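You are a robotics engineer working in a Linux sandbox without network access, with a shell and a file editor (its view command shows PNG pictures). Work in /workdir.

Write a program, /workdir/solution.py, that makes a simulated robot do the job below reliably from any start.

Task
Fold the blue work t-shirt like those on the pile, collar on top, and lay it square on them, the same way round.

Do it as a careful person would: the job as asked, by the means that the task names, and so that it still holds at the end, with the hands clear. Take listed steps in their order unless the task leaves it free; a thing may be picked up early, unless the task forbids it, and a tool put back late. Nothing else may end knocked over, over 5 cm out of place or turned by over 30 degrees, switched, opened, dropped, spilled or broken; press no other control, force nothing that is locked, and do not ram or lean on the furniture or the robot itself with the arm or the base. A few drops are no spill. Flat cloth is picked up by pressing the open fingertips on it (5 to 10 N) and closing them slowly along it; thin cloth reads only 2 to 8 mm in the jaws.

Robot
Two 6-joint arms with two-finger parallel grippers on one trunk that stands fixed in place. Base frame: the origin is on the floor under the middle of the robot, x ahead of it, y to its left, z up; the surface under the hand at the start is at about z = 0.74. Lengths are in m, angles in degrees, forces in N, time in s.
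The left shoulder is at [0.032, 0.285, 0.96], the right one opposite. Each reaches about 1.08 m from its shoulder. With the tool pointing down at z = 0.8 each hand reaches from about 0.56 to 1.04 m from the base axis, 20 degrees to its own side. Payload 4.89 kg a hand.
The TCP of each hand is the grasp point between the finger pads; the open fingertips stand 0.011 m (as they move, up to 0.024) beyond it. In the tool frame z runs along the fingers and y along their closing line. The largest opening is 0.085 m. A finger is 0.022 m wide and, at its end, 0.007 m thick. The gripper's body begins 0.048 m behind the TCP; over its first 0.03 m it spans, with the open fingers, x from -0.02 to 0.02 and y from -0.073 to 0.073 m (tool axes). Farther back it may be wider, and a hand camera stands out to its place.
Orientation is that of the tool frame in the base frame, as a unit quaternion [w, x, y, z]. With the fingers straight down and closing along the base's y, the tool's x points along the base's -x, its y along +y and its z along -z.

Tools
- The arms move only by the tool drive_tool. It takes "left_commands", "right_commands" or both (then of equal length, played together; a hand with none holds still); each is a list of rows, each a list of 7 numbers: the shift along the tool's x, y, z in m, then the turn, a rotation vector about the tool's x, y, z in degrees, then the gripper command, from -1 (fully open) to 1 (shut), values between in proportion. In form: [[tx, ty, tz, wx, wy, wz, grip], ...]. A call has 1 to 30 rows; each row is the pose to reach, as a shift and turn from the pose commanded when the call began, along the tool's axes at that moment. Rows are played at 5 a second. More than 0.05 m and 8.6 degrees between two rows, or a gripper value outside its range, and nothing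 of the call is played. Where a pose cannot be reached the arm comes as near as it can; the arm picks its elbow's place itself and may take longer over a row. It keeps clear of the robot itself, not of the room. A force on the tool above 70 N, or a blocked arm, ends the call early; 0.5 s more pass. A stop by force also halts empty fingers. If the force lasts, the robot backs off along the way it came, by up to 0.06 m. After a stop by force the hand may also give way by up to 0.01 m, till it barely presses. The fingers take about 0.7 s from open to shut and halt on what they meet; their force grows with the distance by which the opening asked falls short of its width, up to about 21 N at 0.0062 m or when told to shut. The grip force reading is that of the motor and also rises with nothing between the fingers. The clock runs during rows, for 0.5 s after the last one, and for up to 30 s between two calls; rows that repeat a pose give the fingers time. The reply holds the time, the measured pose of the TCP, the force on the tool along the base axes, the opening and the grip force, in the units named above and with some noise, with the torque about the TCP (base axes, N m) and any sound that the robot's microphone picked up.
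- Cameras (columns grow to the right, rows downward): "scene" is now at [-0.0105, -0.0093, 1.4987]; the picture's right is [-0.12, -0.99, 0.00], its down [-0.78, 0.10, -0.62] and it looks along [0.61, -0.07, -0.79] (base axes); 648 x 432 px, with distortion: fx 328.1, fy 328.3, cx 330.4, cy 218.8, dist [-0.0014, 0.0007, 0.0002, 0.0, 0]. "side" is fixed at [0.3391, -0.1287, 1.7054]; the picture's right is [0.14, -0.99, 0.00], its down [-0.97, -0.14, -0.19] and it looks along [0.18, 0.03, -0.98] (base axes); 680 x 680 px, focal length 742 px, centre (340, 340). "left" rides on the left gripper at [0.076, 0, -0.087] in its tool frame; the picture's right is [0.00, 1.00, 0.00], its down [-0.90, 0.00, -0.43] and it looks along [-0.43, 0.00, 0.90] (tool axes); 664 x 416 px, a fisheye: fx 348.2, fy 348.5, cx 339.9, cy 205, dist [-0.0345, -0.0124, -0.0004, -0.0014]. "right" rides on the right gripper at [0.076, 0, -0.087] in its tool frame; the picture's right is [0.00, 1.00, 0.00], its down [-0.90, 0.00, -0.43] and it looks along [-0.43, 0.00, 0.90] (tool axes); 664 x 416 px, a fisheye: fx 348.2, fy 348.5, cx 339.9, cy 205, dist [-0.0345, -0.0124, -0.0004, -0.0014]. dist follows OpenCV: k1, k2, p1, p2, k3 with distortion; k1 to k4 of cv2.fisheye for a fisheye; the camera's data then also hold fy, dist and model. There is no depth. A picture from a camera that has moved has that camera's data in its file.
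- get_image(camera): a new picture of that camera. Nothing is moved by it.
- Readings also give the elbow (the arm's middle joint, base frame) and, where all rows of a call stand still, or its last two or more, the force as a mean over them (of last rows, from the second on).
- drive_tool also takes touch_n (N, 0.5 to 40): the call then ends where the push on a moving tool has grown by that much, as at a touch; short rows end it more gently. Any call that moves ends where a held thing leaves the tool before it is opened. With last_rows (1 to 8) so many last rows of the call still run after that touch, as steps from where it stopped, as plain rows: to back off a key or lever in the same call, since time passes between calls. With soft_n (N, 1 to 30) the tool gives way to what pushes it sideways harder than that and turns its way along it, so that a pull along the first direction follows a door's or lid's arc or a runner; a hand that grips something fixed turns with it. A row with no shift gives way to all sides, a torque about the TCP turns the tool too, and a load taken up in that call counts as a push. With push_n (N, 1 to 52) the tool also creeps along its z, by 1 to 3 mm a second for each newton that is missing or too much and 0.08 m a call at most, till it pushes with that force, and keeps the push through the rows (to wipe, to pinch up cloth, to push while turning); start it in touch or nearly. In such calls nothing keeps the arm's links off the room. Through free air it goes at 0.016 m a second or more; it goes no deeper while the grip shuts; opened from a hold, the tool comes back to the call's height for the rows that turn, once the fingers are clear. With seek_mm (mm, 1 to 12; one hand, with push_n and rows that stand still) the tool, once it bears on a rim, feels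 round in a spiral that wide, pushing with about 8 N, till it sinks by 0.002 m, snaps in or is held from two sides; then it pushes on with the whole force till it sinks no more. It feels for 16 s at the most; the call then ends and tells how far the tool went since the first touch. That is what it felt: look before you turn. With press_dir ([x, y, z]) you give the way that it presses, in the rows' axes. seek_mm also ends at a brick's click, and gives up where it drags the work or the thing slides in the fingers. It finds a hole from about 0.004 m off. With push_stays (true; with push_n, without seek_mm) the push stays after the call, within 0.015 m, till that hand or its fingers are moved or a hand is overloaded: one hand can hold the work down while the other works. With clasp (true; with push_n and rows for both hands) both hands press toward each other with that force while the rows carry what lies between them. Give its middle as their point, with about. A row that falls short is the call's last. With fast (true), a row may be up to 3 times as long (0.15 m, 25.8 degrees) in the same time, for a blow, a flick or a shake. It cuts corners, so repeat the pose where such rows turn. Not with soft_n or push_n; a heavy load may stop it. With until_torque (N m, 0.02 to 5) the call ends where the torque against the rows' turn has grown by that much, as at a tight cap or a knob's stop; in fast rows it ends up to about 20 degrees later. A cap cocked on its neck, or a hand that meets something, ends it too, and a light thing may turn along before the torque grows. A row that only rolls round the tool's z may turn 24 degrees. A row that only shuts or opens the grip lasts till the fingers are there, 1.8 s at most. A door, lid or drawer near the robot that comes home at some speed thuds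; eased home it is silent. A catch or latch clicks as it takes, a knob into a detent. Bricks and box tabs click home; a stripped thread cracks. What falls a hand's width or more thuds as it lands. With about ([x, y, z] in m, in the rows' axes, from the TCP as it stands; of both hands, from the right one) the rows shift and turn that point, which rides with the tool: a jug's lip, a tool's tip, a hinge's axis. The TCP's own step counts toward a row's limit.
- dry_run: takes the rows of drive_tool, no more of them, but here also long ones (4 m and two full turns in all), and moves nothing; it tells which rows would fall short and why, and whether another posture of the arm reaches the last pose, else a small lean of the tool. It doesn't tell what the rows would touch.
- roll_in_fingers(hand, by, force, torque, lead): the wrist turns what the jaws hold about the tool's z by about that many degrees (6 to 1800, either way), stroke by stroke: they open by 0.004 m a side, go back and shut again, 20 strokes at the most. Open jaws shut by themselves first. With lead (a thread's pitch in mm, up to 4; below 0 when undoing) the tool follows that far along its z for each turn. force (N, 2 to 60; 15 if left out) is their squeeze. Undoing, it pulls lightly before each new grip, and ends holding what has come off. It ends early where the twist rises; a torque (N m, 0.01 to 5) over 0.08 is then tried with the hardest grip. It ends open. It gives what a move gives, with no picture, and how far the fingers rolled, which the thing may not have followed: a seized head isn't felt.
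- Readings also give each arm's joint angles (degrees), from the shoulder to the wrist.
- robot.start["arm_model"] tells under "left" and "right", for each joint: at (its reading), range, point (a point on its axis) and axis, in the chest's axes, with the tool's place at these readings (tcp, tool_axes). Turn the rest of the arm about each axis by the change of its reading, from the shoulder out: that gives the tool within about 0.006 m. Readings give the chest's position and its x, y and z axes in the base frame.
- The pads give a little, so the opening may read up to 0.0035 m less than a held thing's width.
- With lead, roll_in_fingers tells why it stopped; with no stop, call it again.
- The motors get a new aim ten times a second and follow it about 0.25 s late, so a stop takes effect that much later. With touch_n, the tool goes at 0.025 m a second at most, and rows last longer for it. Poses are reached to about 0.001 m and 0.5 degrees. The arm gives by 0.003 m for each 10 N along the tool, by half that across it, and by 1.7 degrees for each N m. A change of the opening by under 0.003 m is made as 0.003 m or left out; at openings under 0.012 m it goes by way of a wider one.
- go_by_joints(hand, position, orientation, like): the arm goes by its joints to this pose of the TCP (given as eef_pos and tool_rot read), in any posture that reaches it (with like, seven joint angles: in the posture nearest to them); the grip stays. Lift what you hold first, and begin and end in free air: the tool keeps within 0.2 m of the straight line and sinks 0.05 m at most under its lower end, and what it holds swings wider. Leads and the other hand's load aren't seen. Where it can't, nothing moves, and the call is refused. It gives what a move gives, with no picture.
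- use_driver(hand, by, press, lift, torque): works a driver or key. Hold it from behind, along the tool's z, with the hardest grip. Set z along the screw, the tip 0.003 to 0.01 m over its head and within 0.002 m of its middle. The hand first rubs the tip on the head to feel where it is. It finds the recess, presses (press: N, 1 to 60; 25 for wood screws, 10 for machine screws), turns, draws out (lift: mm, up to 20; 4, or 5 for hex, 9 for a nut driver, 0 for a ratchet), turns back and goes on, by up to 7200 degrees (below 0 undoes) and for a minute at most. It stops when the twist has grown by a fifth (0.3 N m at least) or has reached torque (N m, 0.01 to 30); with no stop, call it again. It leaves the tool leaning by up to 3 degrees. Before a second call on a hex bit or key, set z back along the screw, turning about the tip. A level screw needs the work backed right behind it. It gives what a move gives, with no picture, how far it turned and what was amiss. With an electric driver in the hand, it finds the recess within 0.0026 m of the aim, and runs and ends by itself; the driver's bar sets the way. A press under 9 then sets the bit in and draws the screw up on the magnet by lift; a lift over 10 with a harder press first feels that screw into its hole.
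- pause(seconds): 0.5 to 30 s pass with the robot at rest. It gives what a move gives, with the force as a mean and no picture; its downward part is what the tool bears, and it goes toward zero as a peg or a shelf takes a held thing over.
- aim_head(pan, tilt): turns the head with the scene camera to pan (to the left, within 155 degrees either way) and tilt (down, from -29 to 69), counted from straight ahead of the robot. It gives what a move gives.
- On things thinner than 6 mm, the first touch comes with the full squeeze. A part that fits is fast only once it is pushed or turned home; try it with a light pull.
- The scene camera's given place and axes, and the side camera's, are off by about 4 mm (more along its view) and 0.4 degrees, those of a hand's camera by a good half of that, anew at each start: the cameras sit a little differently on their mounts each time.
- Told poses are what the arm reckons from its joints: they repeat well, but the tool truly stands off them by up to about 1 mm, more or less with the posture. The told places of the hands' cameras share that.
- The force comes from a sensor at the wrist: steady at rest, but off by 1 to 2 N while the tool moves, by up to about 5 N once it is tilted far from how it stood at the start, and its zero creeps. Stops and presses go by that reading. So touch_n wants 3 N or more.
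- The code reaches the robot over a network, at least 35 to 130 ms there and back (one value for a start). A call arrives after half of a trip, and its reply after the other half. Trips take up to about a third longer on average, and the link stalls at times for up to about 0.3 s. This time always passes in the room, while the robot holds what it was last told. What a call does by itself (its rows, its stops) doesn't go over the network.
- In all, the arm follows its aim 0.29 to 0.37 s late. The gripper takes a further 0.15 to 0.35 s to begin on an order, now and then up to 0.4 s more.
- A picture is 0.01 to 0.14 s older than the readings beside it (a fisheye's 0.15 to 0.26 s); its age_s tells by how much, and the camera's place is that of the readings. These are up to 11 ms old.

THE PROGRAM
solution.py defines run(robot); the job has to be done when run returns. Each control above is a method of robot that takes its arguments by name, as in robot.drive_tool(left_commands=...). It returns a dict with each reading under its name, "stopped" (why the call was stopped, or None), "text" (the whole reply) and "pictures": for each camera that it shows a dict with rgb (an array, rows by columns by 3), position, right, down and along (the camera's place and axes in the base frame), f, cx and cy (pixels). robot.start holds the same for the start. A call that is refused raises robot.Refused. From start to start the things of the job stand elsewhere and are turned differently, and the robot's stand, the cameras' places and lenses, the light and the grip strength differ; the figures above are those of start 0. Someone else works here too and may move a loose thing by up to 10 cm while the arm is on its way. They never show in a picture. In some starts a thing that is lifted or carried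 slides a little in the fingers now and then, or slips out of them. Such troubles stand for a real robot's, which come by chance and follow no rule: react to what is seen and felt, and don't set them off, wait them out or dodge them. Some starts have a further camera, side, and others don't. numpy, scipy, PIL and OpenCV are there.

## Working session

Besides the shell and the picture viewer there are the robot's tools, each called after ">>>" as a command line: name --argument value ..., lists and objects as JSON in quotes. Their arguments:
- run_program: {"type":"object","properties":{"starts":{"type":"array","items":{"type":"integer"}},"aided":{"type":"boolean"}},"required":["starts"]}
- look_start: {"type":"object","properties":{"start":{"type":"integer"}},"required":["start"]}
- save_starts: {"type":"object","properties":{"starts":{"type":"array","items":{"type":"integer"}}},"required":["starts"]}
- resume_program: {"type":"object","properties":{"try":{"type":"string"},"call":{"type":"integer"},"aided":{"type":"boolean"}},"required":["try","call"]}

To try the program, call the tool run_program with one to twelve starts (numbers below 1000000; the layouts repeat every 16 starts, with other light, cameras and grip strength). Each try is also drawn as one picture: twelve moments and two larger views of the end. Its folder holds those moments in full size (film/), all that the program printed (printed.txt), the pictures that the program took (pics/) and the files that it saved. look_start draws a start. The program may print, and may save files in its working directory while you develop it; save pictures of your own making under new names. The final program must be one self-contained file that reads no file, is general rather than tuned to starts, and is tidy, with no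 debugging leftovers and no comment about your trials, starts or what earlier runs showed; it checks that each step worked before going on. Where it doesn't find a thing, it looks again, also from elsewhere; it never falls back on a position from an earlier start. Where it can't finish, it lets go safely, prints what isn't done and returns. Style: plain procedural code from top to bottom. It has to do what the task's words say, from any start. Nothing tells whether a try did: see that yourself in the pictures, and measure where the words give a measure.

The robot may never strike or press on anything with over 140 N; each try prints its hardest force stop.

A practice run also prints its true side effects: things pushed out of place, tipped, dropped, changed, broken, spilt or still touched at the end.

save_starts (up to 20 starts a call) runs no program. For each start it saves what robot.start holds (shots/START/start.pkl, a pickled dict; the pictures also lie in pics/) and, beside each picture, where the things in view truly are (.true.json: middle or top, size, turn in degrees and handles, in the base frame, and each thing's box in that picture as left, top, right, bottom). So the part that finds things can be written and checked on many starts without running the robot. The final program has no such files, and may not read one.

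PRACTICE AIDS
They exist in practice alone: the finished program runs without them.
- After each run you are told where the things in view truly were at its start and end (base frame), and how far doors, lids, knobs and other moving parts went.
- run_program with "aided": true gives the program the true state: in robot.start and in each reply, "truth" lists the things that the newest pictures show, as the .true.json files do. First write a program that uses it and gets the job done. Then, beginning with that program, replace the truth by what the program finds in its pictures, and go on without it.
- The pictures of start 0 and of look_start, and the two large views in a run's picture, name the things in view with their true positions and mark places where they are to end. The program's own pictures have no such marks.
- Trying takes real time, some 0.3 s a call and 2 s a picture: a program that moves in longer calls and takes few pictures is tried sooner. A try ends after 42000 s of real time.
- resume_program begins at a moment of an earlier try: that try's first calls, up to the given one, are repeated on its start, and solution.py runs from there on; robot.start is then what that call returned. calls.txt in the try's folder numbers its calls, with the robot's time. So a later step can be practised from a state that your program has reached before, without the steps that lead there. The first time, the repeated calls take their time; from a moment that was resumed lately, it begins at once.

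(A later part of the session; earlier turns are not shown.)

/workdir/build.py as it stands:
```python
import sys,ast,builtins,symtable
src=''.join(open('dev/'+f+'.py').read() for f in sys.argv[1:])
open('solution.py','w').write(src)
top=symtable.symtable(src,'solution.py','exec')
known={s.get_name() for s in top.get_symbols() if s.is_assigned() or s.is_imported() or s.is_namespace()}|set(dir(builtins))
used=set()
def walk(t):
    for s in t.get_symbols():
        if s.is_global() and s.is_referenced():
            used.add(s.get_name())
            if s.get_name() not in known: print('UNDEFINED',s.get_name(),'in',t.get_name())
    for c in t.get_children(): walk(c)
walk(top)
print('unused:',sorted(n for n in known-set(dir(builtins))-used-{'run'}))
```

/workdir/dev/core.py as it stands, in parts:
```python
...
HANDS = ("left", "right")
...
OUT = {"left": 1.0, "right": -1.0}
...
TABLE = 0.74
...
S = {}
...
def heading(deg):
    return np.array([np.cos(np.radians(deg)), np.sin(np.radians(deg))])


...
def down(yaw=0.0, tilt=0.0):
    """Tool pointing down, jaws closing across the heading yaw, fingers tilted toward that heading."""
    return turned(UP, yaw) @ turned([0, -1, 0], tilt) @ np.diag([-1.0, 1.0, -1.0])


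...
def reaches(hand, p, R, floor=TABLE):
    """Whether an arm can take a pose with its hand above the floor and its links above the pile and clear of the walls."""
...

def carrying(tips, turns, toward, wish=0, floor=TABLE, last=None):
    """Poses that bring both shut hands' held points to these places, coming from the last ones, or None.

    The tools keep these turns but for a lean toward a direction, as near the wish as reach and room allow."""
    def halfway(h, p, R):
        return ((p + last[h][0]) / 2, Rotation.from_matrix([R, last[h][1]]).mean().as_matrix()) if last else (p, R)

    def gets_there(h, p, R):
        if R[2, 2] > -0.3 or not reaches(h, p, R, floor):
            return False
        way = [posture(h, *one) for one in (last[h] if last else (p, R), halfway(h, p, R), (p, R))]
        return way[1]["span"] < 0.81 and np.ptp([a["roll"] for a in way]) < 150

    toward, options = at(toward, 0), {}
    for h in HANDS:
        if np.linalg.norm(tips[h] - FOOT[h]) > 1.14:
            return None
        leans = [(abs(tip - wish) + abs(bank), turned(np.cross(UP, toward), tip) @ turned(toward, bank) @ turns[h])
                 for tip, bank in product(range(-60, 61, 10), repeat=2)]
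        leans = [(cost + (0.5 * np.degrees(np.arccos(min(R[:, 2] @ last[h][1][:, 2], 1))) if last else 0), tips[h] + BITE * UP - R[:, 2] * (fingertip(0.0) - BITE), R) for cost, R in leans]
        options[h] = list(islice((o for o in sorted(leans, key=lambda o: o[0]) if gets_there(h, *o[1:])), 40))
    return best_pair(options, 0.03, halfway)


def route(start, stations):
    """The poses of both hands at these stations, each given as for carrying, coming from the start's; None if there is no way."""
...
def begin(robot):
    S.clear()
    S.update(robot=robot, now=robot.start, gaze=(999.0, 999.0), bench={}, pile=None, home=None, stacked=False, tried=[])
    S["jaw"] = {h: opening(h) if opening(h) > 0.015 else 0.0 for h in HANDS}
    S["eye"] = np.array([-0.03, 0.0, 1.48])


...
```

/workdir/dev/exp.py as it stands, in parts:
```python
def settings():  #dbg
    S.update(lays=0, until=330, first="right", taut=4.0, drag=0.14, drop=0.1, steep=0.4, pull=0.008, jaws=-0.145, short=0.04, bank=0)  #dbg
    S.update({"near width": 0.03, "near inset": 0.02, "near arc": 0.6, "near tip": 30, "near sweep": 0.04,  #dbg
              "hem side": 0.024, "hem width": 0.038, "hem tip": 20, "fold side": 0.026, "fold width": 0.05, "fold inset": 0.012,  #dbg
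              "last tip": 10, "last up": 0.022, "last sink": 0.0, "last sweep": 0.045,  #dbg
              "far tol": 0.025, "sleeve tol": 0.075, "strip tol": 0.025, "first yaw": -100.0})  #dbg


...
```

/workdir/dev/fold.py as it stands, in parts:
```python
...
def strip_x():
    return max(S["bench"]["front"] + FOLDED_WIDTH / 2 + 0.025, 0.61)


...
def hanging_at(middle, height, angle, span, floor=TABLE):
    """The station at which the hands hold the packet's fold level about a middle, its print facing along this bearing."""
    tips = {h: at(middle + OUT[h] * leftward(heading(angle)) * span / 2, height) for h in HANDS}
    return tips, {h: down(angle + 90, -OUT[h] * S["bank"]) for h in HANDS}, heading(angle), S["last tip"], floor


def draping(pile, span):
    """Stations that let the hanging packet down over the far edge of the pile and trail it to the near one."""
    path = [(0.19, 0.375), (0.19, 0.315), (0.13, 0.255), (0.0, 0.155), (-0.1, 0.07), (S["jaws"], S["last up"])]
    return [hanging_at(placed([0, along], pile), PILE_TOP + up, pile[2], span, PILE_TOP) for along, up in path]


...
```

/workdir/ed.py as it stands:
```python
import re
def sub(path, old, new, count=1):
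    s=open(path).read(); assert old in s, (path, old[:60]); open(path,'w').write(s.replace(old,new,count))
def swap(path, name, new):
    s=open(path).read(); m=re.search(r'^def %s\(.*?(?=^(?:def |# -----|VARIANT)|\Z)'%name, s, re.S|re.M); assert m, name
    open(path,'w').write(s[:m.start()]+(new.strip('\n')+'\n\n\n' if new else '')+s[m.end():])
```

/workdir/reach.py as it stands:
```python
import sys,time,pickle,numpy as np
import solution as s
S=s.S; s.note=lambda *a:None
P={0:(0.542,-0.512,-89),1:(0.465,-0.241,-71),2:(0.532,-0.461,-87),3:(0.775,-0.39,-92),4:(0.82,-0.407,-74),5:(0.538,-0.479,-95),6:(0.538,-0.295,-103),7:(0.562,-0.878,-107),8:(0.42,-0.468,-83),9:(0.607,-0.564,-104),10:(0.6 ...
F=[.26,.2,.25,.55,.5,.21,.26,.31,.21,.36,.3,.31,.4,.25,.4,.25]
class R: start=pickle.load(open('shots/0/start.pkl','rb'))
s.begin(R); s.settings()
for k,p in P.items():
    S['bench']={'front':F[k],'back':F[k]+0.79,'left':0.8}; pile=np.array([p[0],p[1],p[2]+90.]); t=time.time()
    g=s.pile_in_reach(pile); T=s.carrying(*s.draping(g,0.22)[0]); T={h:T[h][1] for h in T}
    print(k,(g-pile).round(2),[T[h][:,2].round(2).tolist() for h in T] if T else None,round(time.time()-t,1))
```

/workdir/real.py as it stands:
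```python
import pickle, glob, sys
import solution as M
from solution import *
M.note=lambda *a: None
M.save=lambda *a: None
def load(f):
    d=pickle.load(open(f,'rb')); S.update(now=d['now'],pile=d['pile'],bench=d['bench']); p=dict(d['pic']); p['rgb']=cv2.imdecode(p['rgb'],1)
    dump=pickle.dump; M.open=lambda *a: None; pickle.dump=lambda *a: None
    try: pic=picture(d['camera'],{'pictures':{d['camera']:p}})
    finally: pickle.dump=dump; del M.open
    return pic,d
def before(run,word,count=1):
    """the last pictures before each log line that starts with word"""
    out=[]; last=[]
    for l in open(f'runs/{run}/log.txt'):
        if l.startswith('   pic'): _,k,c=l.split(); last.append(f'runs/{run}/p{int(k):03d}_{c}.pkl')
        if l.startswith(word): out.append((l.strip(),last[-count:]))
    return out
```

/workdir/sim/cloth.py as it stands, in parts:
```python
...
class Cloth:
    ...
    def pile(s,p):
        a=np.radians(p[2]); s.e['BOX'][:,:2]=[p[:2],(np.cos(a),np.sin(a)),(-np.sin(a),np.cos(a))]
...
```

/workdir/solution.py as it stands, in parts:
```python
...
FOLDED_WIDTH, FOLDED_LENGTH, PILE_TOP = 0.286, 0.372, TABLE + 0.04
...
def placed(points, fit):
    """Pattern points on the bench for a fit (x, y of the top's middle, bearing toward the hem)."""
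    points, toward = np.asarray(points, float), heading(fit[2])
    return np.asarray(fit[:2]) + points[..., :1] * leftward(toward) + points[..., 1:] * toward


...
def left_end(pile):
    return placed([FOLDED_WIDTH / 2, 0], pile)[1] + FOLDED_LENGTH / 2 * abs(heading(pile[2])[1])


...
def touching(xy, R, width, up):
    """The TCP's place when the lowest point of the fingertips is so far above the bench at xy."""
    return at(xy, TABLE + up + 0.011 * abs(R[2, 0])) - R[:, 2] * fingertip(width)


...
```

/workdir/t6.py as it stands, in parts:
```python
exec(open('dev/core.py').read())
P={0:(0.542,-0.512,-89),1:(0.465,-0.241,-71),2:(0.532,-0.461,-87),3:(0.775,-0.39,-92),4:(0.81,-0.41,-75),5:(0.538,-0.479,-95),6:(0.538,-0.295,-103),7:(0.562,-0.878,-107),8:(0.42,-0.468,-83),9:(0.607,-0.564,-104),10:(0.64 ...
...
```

View /workdir/v/m1.png

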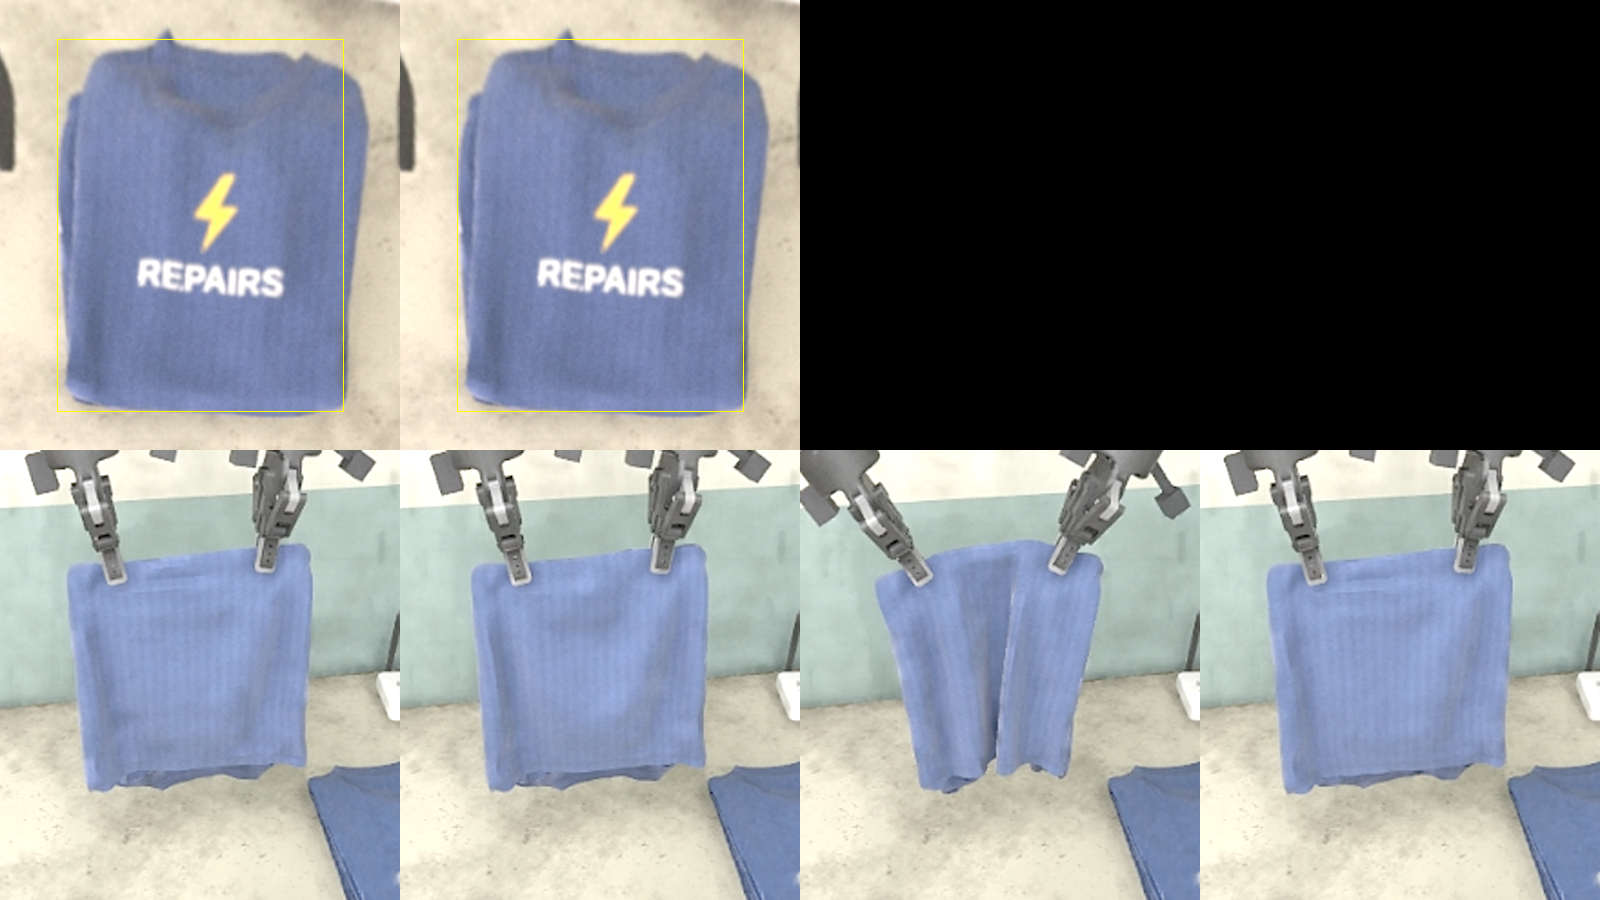

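```bash
cd /workdir && grep -A70 "^sweep 0.05" runs/033_start5/log.txt | grep -v "pic \|PROBE" | cut -c1-220
```

```text
sweep 0.05 left [-0.01 -0.34 -0.94] [-0.01 -0.34 -0.94] right [ 0.    0.17 -0.98] [ 0.    0.34 -0.94]
t=201.3 n=12 real=29 | l [0.753 0.444 0.84 ] F[-0.7, 0.6, -0.3] w=0.0304 | r [0.512 0.434 0.84 ] F[0.9, 0.9, 0.2] w=0.0304
   truth left [[0.682, 0.411, 0.758], [0.568, 0.418, 0.747], [0.7, 0.304, 0.755], [0.576, 0.325, 0.745]] [0.62, 0.441, 0.742] 0.28 0.791
   truth right [[0.682, 0.411, 0.758], [0.568, 0.418, 0.747], [0.7, 0.304, 0.755], [0.576, 0.325, 0.745]] [0.62, 0.441, 0.742] 0.28 0.791
t=203.8 n=7 real=1 | l [0.715 0.114 0.884] F[-1.3, 0.6, 0.1] w=0.0504 | r [0.556 0.115 0.881] F[0.4, 0.3, -0.2] w=0.0504
   truth left [[0.682, 0.411, 0.758], [0.568, 0.418, 0.747], [0.7, 0.304, 0.755], [0.576, 0.325, 0.745]] [0.62, 0.441, 0.742] 0.28 0.791
   truth right [[0.682, 0.411, 0.758], [0.568, 0.418, 0.747], [0.7, 0.304, 0.755], [0.576, 0.325, 0.745]] [0.62, 0.441, 0.742] 0.28 0.791
target left [0.707, 0.115] [0.005, 1.0] 0 -> [0.707, 0.106] [0.005, 1.0]
target right [0.555, 0.116] [0.005, 1.0] 0 -> [0.555, 0.106] [0.005, 1.0]
t=205.6 n=5 real=13 | l [0.715 0.119 0.768] F[-4.6, 1.8, 14.3] w=0.0515 | r [0.556 0.121 0.767] F[-1.0, 3.2, 13.6] w=0.052
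t=208.5 n=5 real=52 | l [0.717 0.14  0.772] F[-1.9, -4.6, 24.1] w=0.008 | r [0.556 0.14  0.764] F[0.8, -4.4, 15.0] w=0.026
   truth left [[0.678, 0.405, 0.756], [0.564, 0.409, 0.747], [0.698, 0.298, 0.756], [0.574, 0.317, 0.745]] [0.616, 0.434, 0.742] 0.26 0.787
   truth right [[0.678, 0.405, 0.756], [0.564, 0.409, 0.747], [0.698, 0.298, 0.756], [0.574, 0.317, 0.745]] [0.616, 0.434, 0.742] 0.26 0.787
last grip [0.634, 0.14] 0.164 0.33 [-0.341, -0.007, -0.94] [0.002, -0.014, -1.0]
t=215.9 n=30 real=108 | l [ 0.603 -0.014  1.224] F[-0.8, -1.1, 0.3] w=0.0064 | r [ 0.602 -0.184  1.228] F[0.2, 1.8, -0.6] w=0.0064
t=217.8 n=6 real=23 | l [ 0.602 -0.015  1.234] F[-0.5, -0.9, -0.9] w=0.0064 | r [ 0.602 -0.184  1.234] F[-0.1, 1.2, 0.2] w=0.0064
t=219.7 n=5 real=23 | l [ 0.603 -0.016  1.234] F[-1.2, -0.8, -0.4] w=0.0064 | r [ 0.603 -0.184  1.234] F[0.2, 0.7, -0.2] w=0.0064
   truth scene [[0.579, -0.006, 0.926], [0.585, -0.197, 0.926], [0.593, -0.063, 0.989], [0.605, -0.152, 0.983]] [0.616, -0.13, 0.872] 0.07 1.239
t=222.9 n=5 real=22 | l [ 0.602 -0.021  1.234] F[-0.8, 0.4, -0.5] w=0.0064 | r [ 0.602 -0.179  1.234] F[0.5, 0.4, -0.3] w=0.0064
   truth scene [[0.579, -0.006, 0.925], [0.585, -0.196, 0.925], [0.594, -0.063, 0.986], [0.605, -0.152, 0.981]] [0.615, -0.129, 0.871] 0.07 1.238
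t=225.2 n=7 real=28 | l [ 0.602 -0.017  1.232] F[-1.2, 0.7, -0.8] w=0.0064 | r [ 0.602 -0.183  1.233] F[0.5, 0.7, 0.0] w=0.0064
   truth scene [[0.566, -0.067, 0.929], [0.606, -0.143, 0.928], [0.632, -0.084, 0.983], [0.633, -0.142, 0.985]] [0.667, -0.143, 0.88] 0.07 1.247
t=227.6 n=7 real=29 | l [ 0.602 -0.016  1.234] F[-0.6, -0.9, -0.4] w=0.0064 | r [ 0.603 -0.184  1.234] F[-0.1, 1.8, -0.7] w=0.0064
   truth scene [[0.57, -0.003, 0.926], [0.584, -0.195, 0.926], [0.608, -0.085, 0.978], [0.606, -0.13, 0.971]] [0.618, -0.131, 0.871] 0.07 1.238
t=231.7 n=15 real=50 | l [ 0.719 -0.35   1.173] F[0.6, 0.4, -1.7] w=0.006 | r [ 0.731 -0.526  1.179] F[-0.1, 1.6, -0.3] w=0.0064
t=237.3 n=23 real=83 | l [ 0.395 -0.363  0.826] F[0.9, -1.3, 1.2] w=0.006 | r [ 0.397 -0.532  0.826] F[1.3, 1.7, 1.3] w=0.0064
   truth left [[0.628, -0.384, 0.786], [0.652, -0.546, 0.789], [0.602, -0.437, 0.794], [0.626, -0.451, 0.79]] [0.722, -0.481, 0.78] 0.29 0.83
   truth right [[0.628, -0.384, 0.786], [0.652, -0.546, 0.789], [0.602, -0.437, 0.794], [0.626, -0.451, 0.79]] [0.722, -0.481, 0.78] 0.29 0.83
sweep 0.045 left [-0.16 -0.18 -0.97] [-0.16 -0.18 -0.97] right [-0.17  0.17 -0.97] [-0.17  0.17 -0.97]
t=240.4 n=10 real=36 | l [ 0.332 -0.364  0.878] F[-0.6, 0.3, -0.2] w=0.0352 | r [ 0.334 -0.533  0.878] F[-0.2, 0.1, -0.2] w=0.0357
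t=243.9 n=14 real=2 | l [0.417 0.619 1.051] F[-0.3, 0.4, 0.8] w=0.0453 | r [ 0.334 -0.533  0.878] F[0.4, 0.0, 0.2] w=0.0357
t=246.4 n=9 real=1 | l [0.417 0.62  1.051] F[-0.2, 0.3, 0.1] w=0.0453 | r [ 0.368 -0.448  1.14 ] F[0.0, 0.1, 0.5] w=0.0851
   truth right [[0.627, -0.382, 0.785], [0.649, -0.546, 0.785], [0.6, -0.437, 0.794], [0.623, -0.451, 0.79]] [0.717, -0.48, 0.781] 0.31 0.824
top view [-0.16, -0.194] [0.142, 0.184] 961 [-0.006, -0.068] 5.238
t=248.8 n=8 real=1 | l [0.417 0.62  1.051] F[0.2, -0.1, 0.1] w=0.0453 | r [ 0.638 -0.442  0.941] F[-0.3, -0.7, 0.6] w=0.0851
   truth right [[0.627, -0.382, 0.785], [0.649, -0.546, 0.785], [0.6, -0.437, 0.794], [0.623, -0.451, 0.79]] [0.717, -0.48, 0.781] 0.31 0.824
collar [-0.029, 0.199] 0.5552948
TROUBLE the collar does not lie over that of the shirt below
t=250.7 n=5 real=1 | l [0.42  0.621 1.05 ] F[0.2, 0.0, 0.4] w=0.0453 | r [ 0.42 -0.4   1.05] F[0.1, 0.1, 0.4] w=0.0453
   truth scene [[0.627, -0.382, 0.785], [0.649, -0.546, 0.785], [0.6, -0.437, 0.794], [0.623, -0.451, 0.79]] [0.717, -0.48, 0.781] 0.31 0.824
```

```bash
cd /workdir && export OMP_NUM_THREADS=1 OPENBLAS_NUM_THREADS=1 && python3 reach.py; for k in 48 50 51 52 54 55 57 59 62; do echo $k $(grep -E "^last grip" runs/032_start$k/log.txt) $(grep -E "^strip \[" runs/032_start$k/log.txt); done
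```

```text
0 [0.   0.04 0.  ] [[0.67, -0.49, -0.56], [-0.17, -0.0, -0.98]] 0.6
1 [0. 0. 0.] [[-0.16, -0.06, -0.98], [-0.16, -0.06, -0.98]] 0.6
2 [0. 0. 0.] [[0.58, -0.47, -0.66], [-0.17, -0.01, -0.98]] 0.6
3 [ 0.    0.13 15.6 ] [[0.87, -0.14, -0.47], [0.49, 0.12, -0.87]] 1.0
4 [0.   0.13 6.  ] [[0.88, -0.18, -0.43], [0.71, 0.29, -0.64]] 0.9
5 [0.   0.04 4.8 ] [[0.72, -0.34, -0.6], [-0.17, 0.0, -0.98]] 1.0
6 [0. 0. 0.] [[0.63, -0.14, -0.77], [-0.17, 0.04, -0.98]] 0.6
7 [ 0.   0.4 31. ] [[0.19, -0.74, -0.64], [0.0, 0.0, -1.0]] 3.1
8 [0.   0.22 0.  ] [[0.0, 0.0, -1.0], [-0.17, -0.02, -0.98]] 12.7
9 [ 0.    0.16 19.  ] [[0.6, -0.45, -0.66], [0.0, 0.0, -1.0]] 0.7
10 [0. 0. 0.] [[0.85, -0.15, -0.5], [0.0, 0.0, -1.0]] 0.6
11 [0. 0. 0.] [[0.25, -0.83, -0.5], [0.17, 0.05, -0.98]] 0.6
12 [0.  0.1 9. ] [[0.58, -0.59, -0.56], [0.46, 0.19, -0.87]] 0.9
13 [0. 0. 0.] [[0.17, -0.75, -0.64], [0.0, 0.0, -1.0]] 0.6
14 [0.   0.19 0.  ] [[0.62, -0.61, -0.49], [0.48, 0.15, -0.87]] 1.3
15 [0. 0. 0.] [[0.26, -0.45, -0.85], [0.0, 0.0, -1.0]] 0.6
48 last grip [0.618, 0.075] 0.228 0.33 strip [0.624, 0.388, -91.31] length 0.687 width 0.278
50 last grip [0.607, 0.138] 0.225 0.33 strip [0.626, 0.459, -92.492] length 0.692 width 0.275
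51 last grip [0.727, 0.167] 0.226 0.33 strip [0.743, 0.642, -92.286] length 0.683 width 0.27
52 last grip [0.674, 0.154] 0.227 0.33 strip [0.692, 0.635, -91.853] length 0.684 width 0.275
54 last grip [0.599, 0.165] 0.225 0.33 strip [0.613, 0.647, -91.024] length 0.681 width 0.276
55 last grip [0.614, 0.1] 0.227 0.33 strip [0.612, 0.411, -90.053] length 0.678 width 0.27
57 last grip [0.621, 0.159] 0.227 0.33 strip [0.623, 0.475, -90.869] length 0.678 width 0.275
59 last grip [0.619, 0.173] 0.226 0.33 strip [0.617, 0.497, -90.45] length 0.674 width 0.275
62 last grip [0.606, 0.16] 0.227 0.33 strip [0.614, 0.513, -91.194] length 0.685 width 0.273
```

```bash
cd /workdir && export OMP_NUM_THREADS=1 OPENBLAS_NUM_THREADS=1 && cat > /tmp/e.py <<'E'
from ed import sub, swap
sub('dev/core.py','def carrying(tips, turns, toward, wish=0, floor=TABLE, last=None):','def carrying(tips, turns, toward, wish=0, floor=TABLE, banks=range(-60, 61, 10), last=None):')
sub('dev/core.py','for tip, bank in product(range(-60, 61, 10), repeat=2)]','for tip, bank in product(range(-60, 71, 10), banks)]')
sub('dev/fold.py','''{h: down(angle + 90, -OUT[h] * S["bank"]) for h in HANDS}, heading(angle), S["last tip"], floor''','''{h: down(angle + 90, S["tilts"][h] - OUT[h] * S["bank"]) for h in HANDS}, heading(angle), S["last tip"], floor, S["banks"]''')
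sub('dev/exp.py','bank=0)','bank=0, banks=(0,), tilts={"left": -20, "right": 0})')
E
PYTHONPATH=. python3 /tmp/e.py && python3 build.py core shape survey grip spread fold exp res && cat > t35.py <<'E'
import sys,time,pickle,numpy as np
import solution as s
from solution import *
s.note=lambda *a:None
P={0:(0.542,-0.512,-89),1:(0.465,-0.241,-71),2:(0.532,-0.461,-87),3:(0.775,-0.39,-92),4:(0.82,-0.407,-74),5:(0.538,-0.479,-95),6:(0.538,-0.295,-103),7:(0.562,-0.878,-107),8:(0.42,-0.468,-83),9:(0.607,-0.564,-104),10:(0.64,-0.262,-100),11:(0.626,-0.464,-73),12:(0.743,-0.481,-77),13:(0.592,-0.432,-77),14:(0.727,-0.581,-73),15:(0.574,-0.375,-77)}
F=[.26,.2,.25,.55,.5,.21,.26,.31,.21,.36,.3,.31,.4,.25,.4,.25]
class R: start=pickle.load(open('shots/0/start.pkl','rb'))
s.begin(R); s.settings()
span=0.165
def search(pile):
    start = carrying(*hanging_at(np.array([0.6, -0.2]), TABLE + 0.42, -20, span))
    for shift in [0.0, *np.arange(0.04, 0.7, 0.03)]:
        for turn in sorted({0.0, *np.clip(np.array([5, 14, 22]) - pile[2], 0, 120 * shift)}):
            trial = pile + [0.01 - 0.12 * shift * (pile[2] > 0), max(shift - 0.02, 0) - 0.01, turn]
            ways = route(start, draping(trial, span) + [hanging_at(placed([0, -0.225], trial), PILE_TOP + S["last up"], trial[2], span, PILE_TOP)])
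            if ways and all(way[-1][1][2, 2] < -0.7 for way in ways.values()):
                return '%.2f %2d %.2f|'%(shift,turn,ways['left'][0][1][2,2])
for k,p in P.items():
    S['bench']={'front':F[k],'back':F[k]+0.79,'left':0.8}; pile=np.array([p[0],p[1],p[2]+90.]); out=[]
    for tl,tr,banks in ((-20,0,(0,)),(-20,0,(-10,0,10)),(-30,0,(0,)),(-30,0,(-10,0,10)),(-40,0,(-10,0,10))):
        S.update(tilts={'left':tl,'right':tr},banks=banks); out.append(search(pile))
    x=strip_x()+0.03; y=max(left_end(pile)+0.47+0.15,0.45)-0.33
    print(k,*out,[t for t in (0,-10,-20,-30,-40) if all(reaches('left',touching(np.array([x+0.08,yy]),down(0,t),0.04,up),down(0,t)) for up in (0,0.12) for yy in (0.05,y))],flush=True)
E
python3 t35.py
```

```text
unused: ['TIME_LIMIT']
0 0.10  4 -0.47| 0.07  8 -0.43| 0.10  0 -0.56| 0.07  0 -0.38| 0.04  4 -0.32| [0, -10, -20, -30]
1 0.04  0 -0.93| 0.00  0 -0.93| 0.16  0 -0.85| 0.04  0 -0.85| 0.16  0 -0.75| [0, -10, -20, -30]
2 0.04  4 -0.47| 0.04  0 -0.56| 0.04  0 -0.56| 0.00  0 -0.49| 0.00  0 -0.49| [0, -10, -20, -30]
3 0.19 22 -0.47| 0.16 19 -0.43| 0.16 19 -0.43| 0.16 16 -0.38| 0.16 16 -0.41| [0]
4 0.22  6 -0.47| 0.19  6 -0.43| 0.19  6 -0.43| 0.16  6 -0.38| 0.16  6 -0.41| [0, -10]
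5 0.10  0 -0.47| 0.07  0 -0.43| 0.07  0 -0.43| 0.04  4 -0.38| 0.04  4 -0.41| [0, -10, -20, -30]
6 0.00  0 -0.72| 0.00  0 -0.75| 0.00  0 -0.75| 0.00  0 -0.75| 0.00  0 -0.60| [0, -10, -20, -30]
7 0.49 22 -0.47| 0.46 22 -0.43| 0.46 22 -0.43| 0.43 31 -0.49| 0.43 22 -0.32| [0, -10, -20, -30]
8 0.25  0 -0.93| 0.19  0 -0.93| 0.25  0 -0.85| 0.22  0 -0.85| 0.22  0 -0.75| [0, -10, -20, -30]
9 0.22 19 -0.47| 0.19 19 -0.43| 0.19 19 -0.43| 0.16 19 -0.38| 0.16 19 -0.38| [0, -10, -20, -30]
10 0.00  0 -0.60| 0.00  0 -0.60| 0.00  0 -0.56| 0.00  0 -0.56| 0.00  0 -0.49| [0, -10, -20, -30]
11 0.10  0 -0.47| 0.07  0 -0.43| 0.07  0 -0.43| 0.04  0 -0.38| 0.04  0 -0.49| [0, -10, -20, -30]
12 0.22  0 -0.47| 0.19  0 -0.43| 0.19  0 -0.43| 0.16  9 -0.49| 0.13  9 -0.41| [0, -10, -20, -30]
13 0.07  0 -0.60| 0.00  0 -0.43| 0.00  0 -0.43| 0.00  0 -0.59| 0.00  0 -0.56| [0, -10, -20, -30]
14 0.28  0 -0.47| 0.25  0 -0.43| 0.25  0 -0.43| 0.22  5 -0.49| 0.19  5 -0.32| [0, -10, -20, -30]
15 0.00  0 -0.72| 0.00  0 -0.75| 0.00  0 -0.75| 0.00  0 -0.75| 0.00  0 -0.63| [0, -10, -20, -30]
```

```bash
cd /workdir && export OMP_NUM_THREADS=1 OPENBLAS_NUM_THREADS=1 && cat story.py; python3 story.py 032 56 60 61 50 | sed 's/[^|]*stops so far[^|]*//g' | cut -c1-2500; grep -n -B22 "near side could not" runs/032_start60/log.txt | grep -v "truth\|pic " | cut -c1-260
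```

```text
import sys,re
run=sys.argv[1]
for r in sys.argv[2:]:
    print('==',r); t=0; out=[]; w=(1,1)
    for l in open(f'runs/{run}_start{r}/log.txt'):
        if l.startswith('t='):
            t=float(l[2:].split()[0]); n=[float(x) for x in re.findall(r'w=([-\d.e]+)',l)]
            for k in (0,1):
                if 0.0012<w[k]<0.02 and n[k]<=0.0012: out.append(f'{t:.0f} LOST-{"lr"[k]}')
                if w[k]>0.02 and n[k]<=0.0012: out.append(f'{t:.0f} MISS-{"lr"[k]}')
            w=n
        elif l.startswith('hanging'): out.append(f'{t:.0f} hang '+'/'.join(l.split()[1::2]))
        elif l.startswith('hem?'): out.append('hem? '+' '.join(l.split()[1:4]))
        elif l.startswith('side'): out.append(f'{t:.0f} SIDE'+l[l.index('faults')+6:].rsplit(' ',1)[0])
        elif l.startswith(('TROUBLE','no shoulder','no grasp')): out.append(f'{t:.0f} '+l.strip()[:60])
        elif l.startswith('   >>') and 'as much as was asked' not in l: out.append(f'{t:.0f} '+l.strip()[:90])
    print(' | '.join(out))
== 56
31 hang 0.648/0.0 | 51 hang 0.212/0.717 | 72 hang 0.696/0.302 | 93 hang 0.412/0.761 | 115 hang 0.636/0.478 | hem? 0.375 0.01 0.065 | 137 hang 0.372/0.728 | 160 hang 0.7/0.403 | hem? 0.369 0.002 0.06 | 183 hang 0.6/0.645 | 198 SIDE [2.418, -2.819, 2.826, -0.958, 2.96] face False |||| 212 hang 0.86/0.0 |||||| 232 hang 0.444/0.831 ||||||| 255 hang 0.668/0.555 ||||||| 276 hang 0.492/0.711 || hem? 0.457 0.008 0.016 |||||| 298 hang 0.64/0.475 |||||||||| 322 hang 0.488/0.625 ||||| 337 SIDE [0.0, -0.759, 0.137, 0.034, 0.56] face False |||||| 348 hang 0.528/0.648 ||||| 359 SIDE [0.0, -1.048, 0.257, 0.329, 1.12] face True |||||| 371 hang 0.484/0.631 ||||| 382 SIDE [0.521, -0.064, 0.301, 0.518, 2.2] face False |||||| 393 hang 0.492/0.664 ||||| 406 SIDE [0.0, -0.998, 0.648, 0.199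, 0.68] face True | 406 TROUBLE no time |
== 60
20 hang 0.708/0.0 | 39 hang 0.46/0.742 | hem? 0.348 0.003 0.03 | 60 hang 0.512/0.686 | hem? 0.46 0.002 0.01 | 81 hang 0.62/0.494 | 106 hang 0.516/0.644 | 121 SIDE [0.0, -0.947, 0.318, -0.25, 1.76] face True | 132 hang 0.576/0.623 | 142 SIDE [0.208, -0.985, 0.652, -0.003, 0.32] face False | 144 TROUBLE the near side could not be taken | 162 hang 0.764/0.0 | 180 hang 0.324/0.756 | 202 hang 0.484/0.598 | hem? 0.444 0.009 0.019 | 222 hang 0.696/0.471 | hem? 0.404 0.03 0.095 | 248 hang 0.512/0.616 | 263 SIDE [0.0, -4.385, 0.352, 0.648, 1.6] face False | 276 hang 0.708/0.0 | 298 hang 0.456/0.714 | 320 hang 0.592/0.559 | 336 TROUBLE the shirt could not be opened up
== 61
22 hang 0.728/0.0 | 40 hang 0.252/0.701 | 62 hang 0.608/0.554 | 84 hang 0.392/0.799 | 106 hang 0.536/0.631 | hem? 0.467 0.003 0.014 | 127 hang 0.644/0.473 | 151 hang 0.504/0.615 | 168 SIDE [0.0, -0.972, 0.224, 0.119, 1.04] face False | 180 hang 0.528/0.653 | 192 SIDE [0.0, -0.869, 0.227, 0.264, 0.8] face True | 202 >> stopped in row 3 (left hand): the held thing left the tool; the commanded pose is now t | 204 LOST-l | 210 hang 0.712/0.0 | 228 hang 0.276/0.681 | 251 hang 0.448/0.582 | 272 hang 0.672/0.47 | hem? 0.453 0.024 0.114 | 296 hang 0.424/0.627 | 311 SIDE [1.08, -4.487, 2.674, 1.203, 4.68] face True | 324 hang 0.656/0.0 | 343 hang 0.468/0.679 | hem? 0.343 0.004 0.032 | 358 TROUBLE the shirt could not be opened up
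== 50
20 hang 0.648/0.0 | 38 hang 0.28/0.68 | 58 hang 0.704/0.525 | 65 no shoulder [0.502, 0.156] [0.569, 0.1] | 82 hang 0.408/0.825 | 105 hang 0.504/0.727 | hem? 0.464 0.002 0.009 | 126 hang 0.624/0.481 | 149 hang 0.508/0.618 | 164 SIDE [0.0, 0.039, 0.103, 0.083, 1.0] face False | 175 hang 0.5/0.677 | 186 SIDE [0.173, -0.038, 0.33, -0.015, 0.56] face True | 196 >> stopped in row 3 (right hand): the held thing left the tool; the commanded pose is now  | 198 LOST-r | 205 hang 0.752/0.0 | 222 hang 0.372/0.7 | 245 hang 0.508/0.622 | 266 hang 0.568/0.596 | hem? 0.449 0.004 0.018 | 288 hang 0.636/0.451 | 310 hang 0.488/0.615 | 326 SIDE [0.067, -0.806, 0.074, 0.061, 1.84] face False | 337 hang 0.512/0.653 | 349 SIDE [0.0, -0.567, 0.367, 0.267, 0.84] face True | 361 hang 0.464/0.667 | 372 SIDE [0.628, -0.01, 0.186, -0.006, 0.68] face False
121-t=130.8 n=15 real=46 | l [0.549 0.318 1.446] F[0.1, -0.3, -2.0] w=0.0036 | r [ 0.547 -0.271  1.346] F[0.7, 1.5, -0.3] w=0.0024
122-t=131.9 n=2 real=13 | l [0.546 0.337 1.45 ] F[-0.7, -1.8, -2.3] w=0.0036 | r [ 0.546 -0.287  1.35 ] F[0.8, 1.8, -0.1] w=0.0024
125-hanging 0.576 0 0.623
126-t=136.8 n=19 real=63 | l [0.959 0.511 0.803] F[-0.3, -0.6, -1.1] w=0.0036 | r [ 0.955 -0.119  0.802] F[0.0, 1.2, -0.2] w=0.0024
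127-t=137.9 n=2 real=16 | l [0.974 0.5   0.776] F[-0.4, 0.5, -0.9] w=0.0036 | r [ 0.969 -0.109  0.777] F[0.5, 0.3, 0.5] w=0.0024
128-t=139.6 n=1 real=24 | l [0.974 0.501 0.777] F[-0.4, 0.6, -0.6] w=0.0456 | r [ 0.969 -0.109  0.776] F[0.3, 0.7, 0.6] w=0.0452
129-t=141.9 n=7 real=10 | l [0.759 0.351 1.011] F[-0.8, 0.1, -0.8] w=0.0853 | r [ 0.758 -0.239  1.01 ] F[0.2, 0.4, -0.6] w=0.0848
134-far [0.136, 0.134, 0.131, 0.132, 0.133, 0.136, 0.143]
135-side [0.852, 0.561, -90.029] guess [0.838, 0.541, -90.0] faults [0.208, -0.985, 0.652, -0.003, 0.32] face False 0.003
136-t=144.4 n=6 real=1 | l [0.522 0.382 0.882] F[0.1, 0.0, -1.0] w=0.0452 | r [ 0.622 -0.087  0.882] F[0.0, 0.8, 0.9] w=0.0452
141-target left [0.522, 0.382] [1.0, -0.001] 0.06 -> [0.521, 0.383] [1.0, -0.023]
142-target right [0.624, -0.086] [0.707, 0.707] 0.04 ->
143:TROUBLE the near side could not be taken
```

```bash
cd /workdir && export OMP_NUM_THREADS=1 OPENBLAS_NUM_THREADS=1 && sed -n 130,141p runs/032_start60/log.txt | cut -c1-250; grep -n -A16 "^side.*2.418" runs/032_start56/log.txt | cut -c1-330; python3 - <<'E'
from real import *
ims=[]
b=before('032_start60','target right [0.624',3)[0][1]
for f in (b[0],b[2]): ims.append(load(f)[0]['rgb'][...,::-1])
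for r,i in (('032_start60',0),('032_start61',0),('032_start56',1),('032_start56',2)):
    ims.append(load(before(r,'side [')[i][1][0])[0]['rgb'][...,::-1])
ims=[(255*np.clip(p/np.percentile(p,97),0,1)**0.6).astype('u1') for p in ims]
cv2.imwrite('v/m0.png',np.vstack([np.hstack(ims[:3]),np.hstack(ims[3:])]))
E
```

```text
   truth left [[0.911, -0.116, 0.745], [0.585, -0.071, 0.742], [0.533, 0.404, 0.741], [0.794, 0.404, 0.773]] [0.847, 0.554, 0.742] 0.77 0.784
   pic 29 left
   truth right [[0.911, -0.116, 0.745], [0.585, -0.071, 0.742], [0.533, 0.404, 0.741], [0.794, 0.404, 0.773]] [0.847, 0.554, 0.742] 0.77 0.784
   pic 30 right
far [0.136, 0.134, 0.131, 0.132, 0.133, 0.136, 0.143]
side [0.852, 0.561, -90.029] guess [0.838, 0.541, -90.0] faults [0.208, -0.985, 0.652, -0.003, 0.32] face False 0.003
t=144.4 n=6 real=1 | l [0.522 0.382 0.882] F[0.1, 0.0, -1.0] w=0.0452 | r [ 0.622 -0.087  0.882] F[0.0, 0.8, 0.9] w=0.0452
   truth left [[0.911, -0.116, 0.745], [0.585, -0.071, 0.742], [0.533, 0.404, 0.741], [0.794, 0.404, 0.773]] [0.847, 0.554, 0.742] 0.77 0.784
   pic 31 left
   truth right [[0.911, -0.116, 0.745], [0.585, -0.071, 0.742], [0.533, 0.404, 0.741], [0.794, 0.404, 0.773]] [0.847, 0.554, 0.742] 0.77 0.784
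   pic 32 right
target left [0.522, 0.382] [1.0, -0.001] 0.06 -> [0.521, 0.383] [1.0, -0.023]
157:side [0.85, 0.588, -99.578] guess [0.736, 0.649, -90.0] faults [2.418, -2.819, 2.826, -0.958, 2.96] face False 0.005
158-t=201.4 n=8 real=2 | l [0.42  0.62  1.051] F[0.6, -0.6, 0.1] w=0.0452 | r [ 0.419 -0.399  1.051] F[-0.3, 0.1, -0.1] w=0.0447
159-t=203.8 n=7 real=2 | l [0.37  0.305 0.88 ] F[0.1, 1.0, -0.6] w=0.0452 | r [ 0.419 -0.399  1.051] F[-0.8, 0.1, -0.2] w=0.0447
160-   truth left [[0.692, 0.607, 0.751], [0.769, 0.45, 0.752], [0.796, 0.002, 0.759], [0.378, 0.285, 0.751]] [0.608, 0.016, 0.745] 0.66 0.776
161-   pic 34 left
162-target left [0.371, 0.304] [1.0, 0.0] 0.1 -> [0.378, 0.303] [0.954, -0.3]
163-t=205.9 n=6 real=14 | l [0.396 0.298 0.765] F[-0.3, 0.1, 8.6] w=0.0408 | r [ 0.419 -0.399  1.051] F[-0.6, 0.3, -0.4] w=0.0447
164-   >> stops so far: 1, the hardest at 84 N / stopped in row 2 (left hand): the force on the tool passed its limit at 84 N (the readings are from after the stop); the commanded pose is now the measured one
165-t=207.9 n=2 real=46 | l [0.396 0.296 0.767] F[0.9, 0.0, 5.7] w=0.0044 | r [ 0.419 -0.399  1.051] F[-0.3, -0.3, 0.1] w=0.0447
166-   >> stops so far: 1, the hardest at 84 N
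167-t=208.8 n=1 real=31 | l [0.396 0.296 0.767] F[0.2, 0.0, 4.6] w=0.0044 | r [ 0.419 -0.399  1.051] F[-0.2, -0.2, 0.1] w=0.0447
168-   >> stops so far: 1, the hardest at 84 N
169-t=212.4 n=14 real=121 | l [0.551 0.145 1.559] F[0.4, -0.5, -1.6] w=0.0023 | r [ 0.42 -0.4   1.05] F[-0.7, -0.4, -0.5] w=0.0447
170-   truth scene [[0.495, 0.139, 0.96], [0.538, 0.207, 0.742], [0.635, 0.091, 0.836], [0.55, 0.136, 1.534]] [0.537, 0.143, 1.15] 0.09 1.548
171-   pic 35 scene
172-hanging 0.86 0 0.0
173-   >> stops so far: 1, the hardest at 84 N
```

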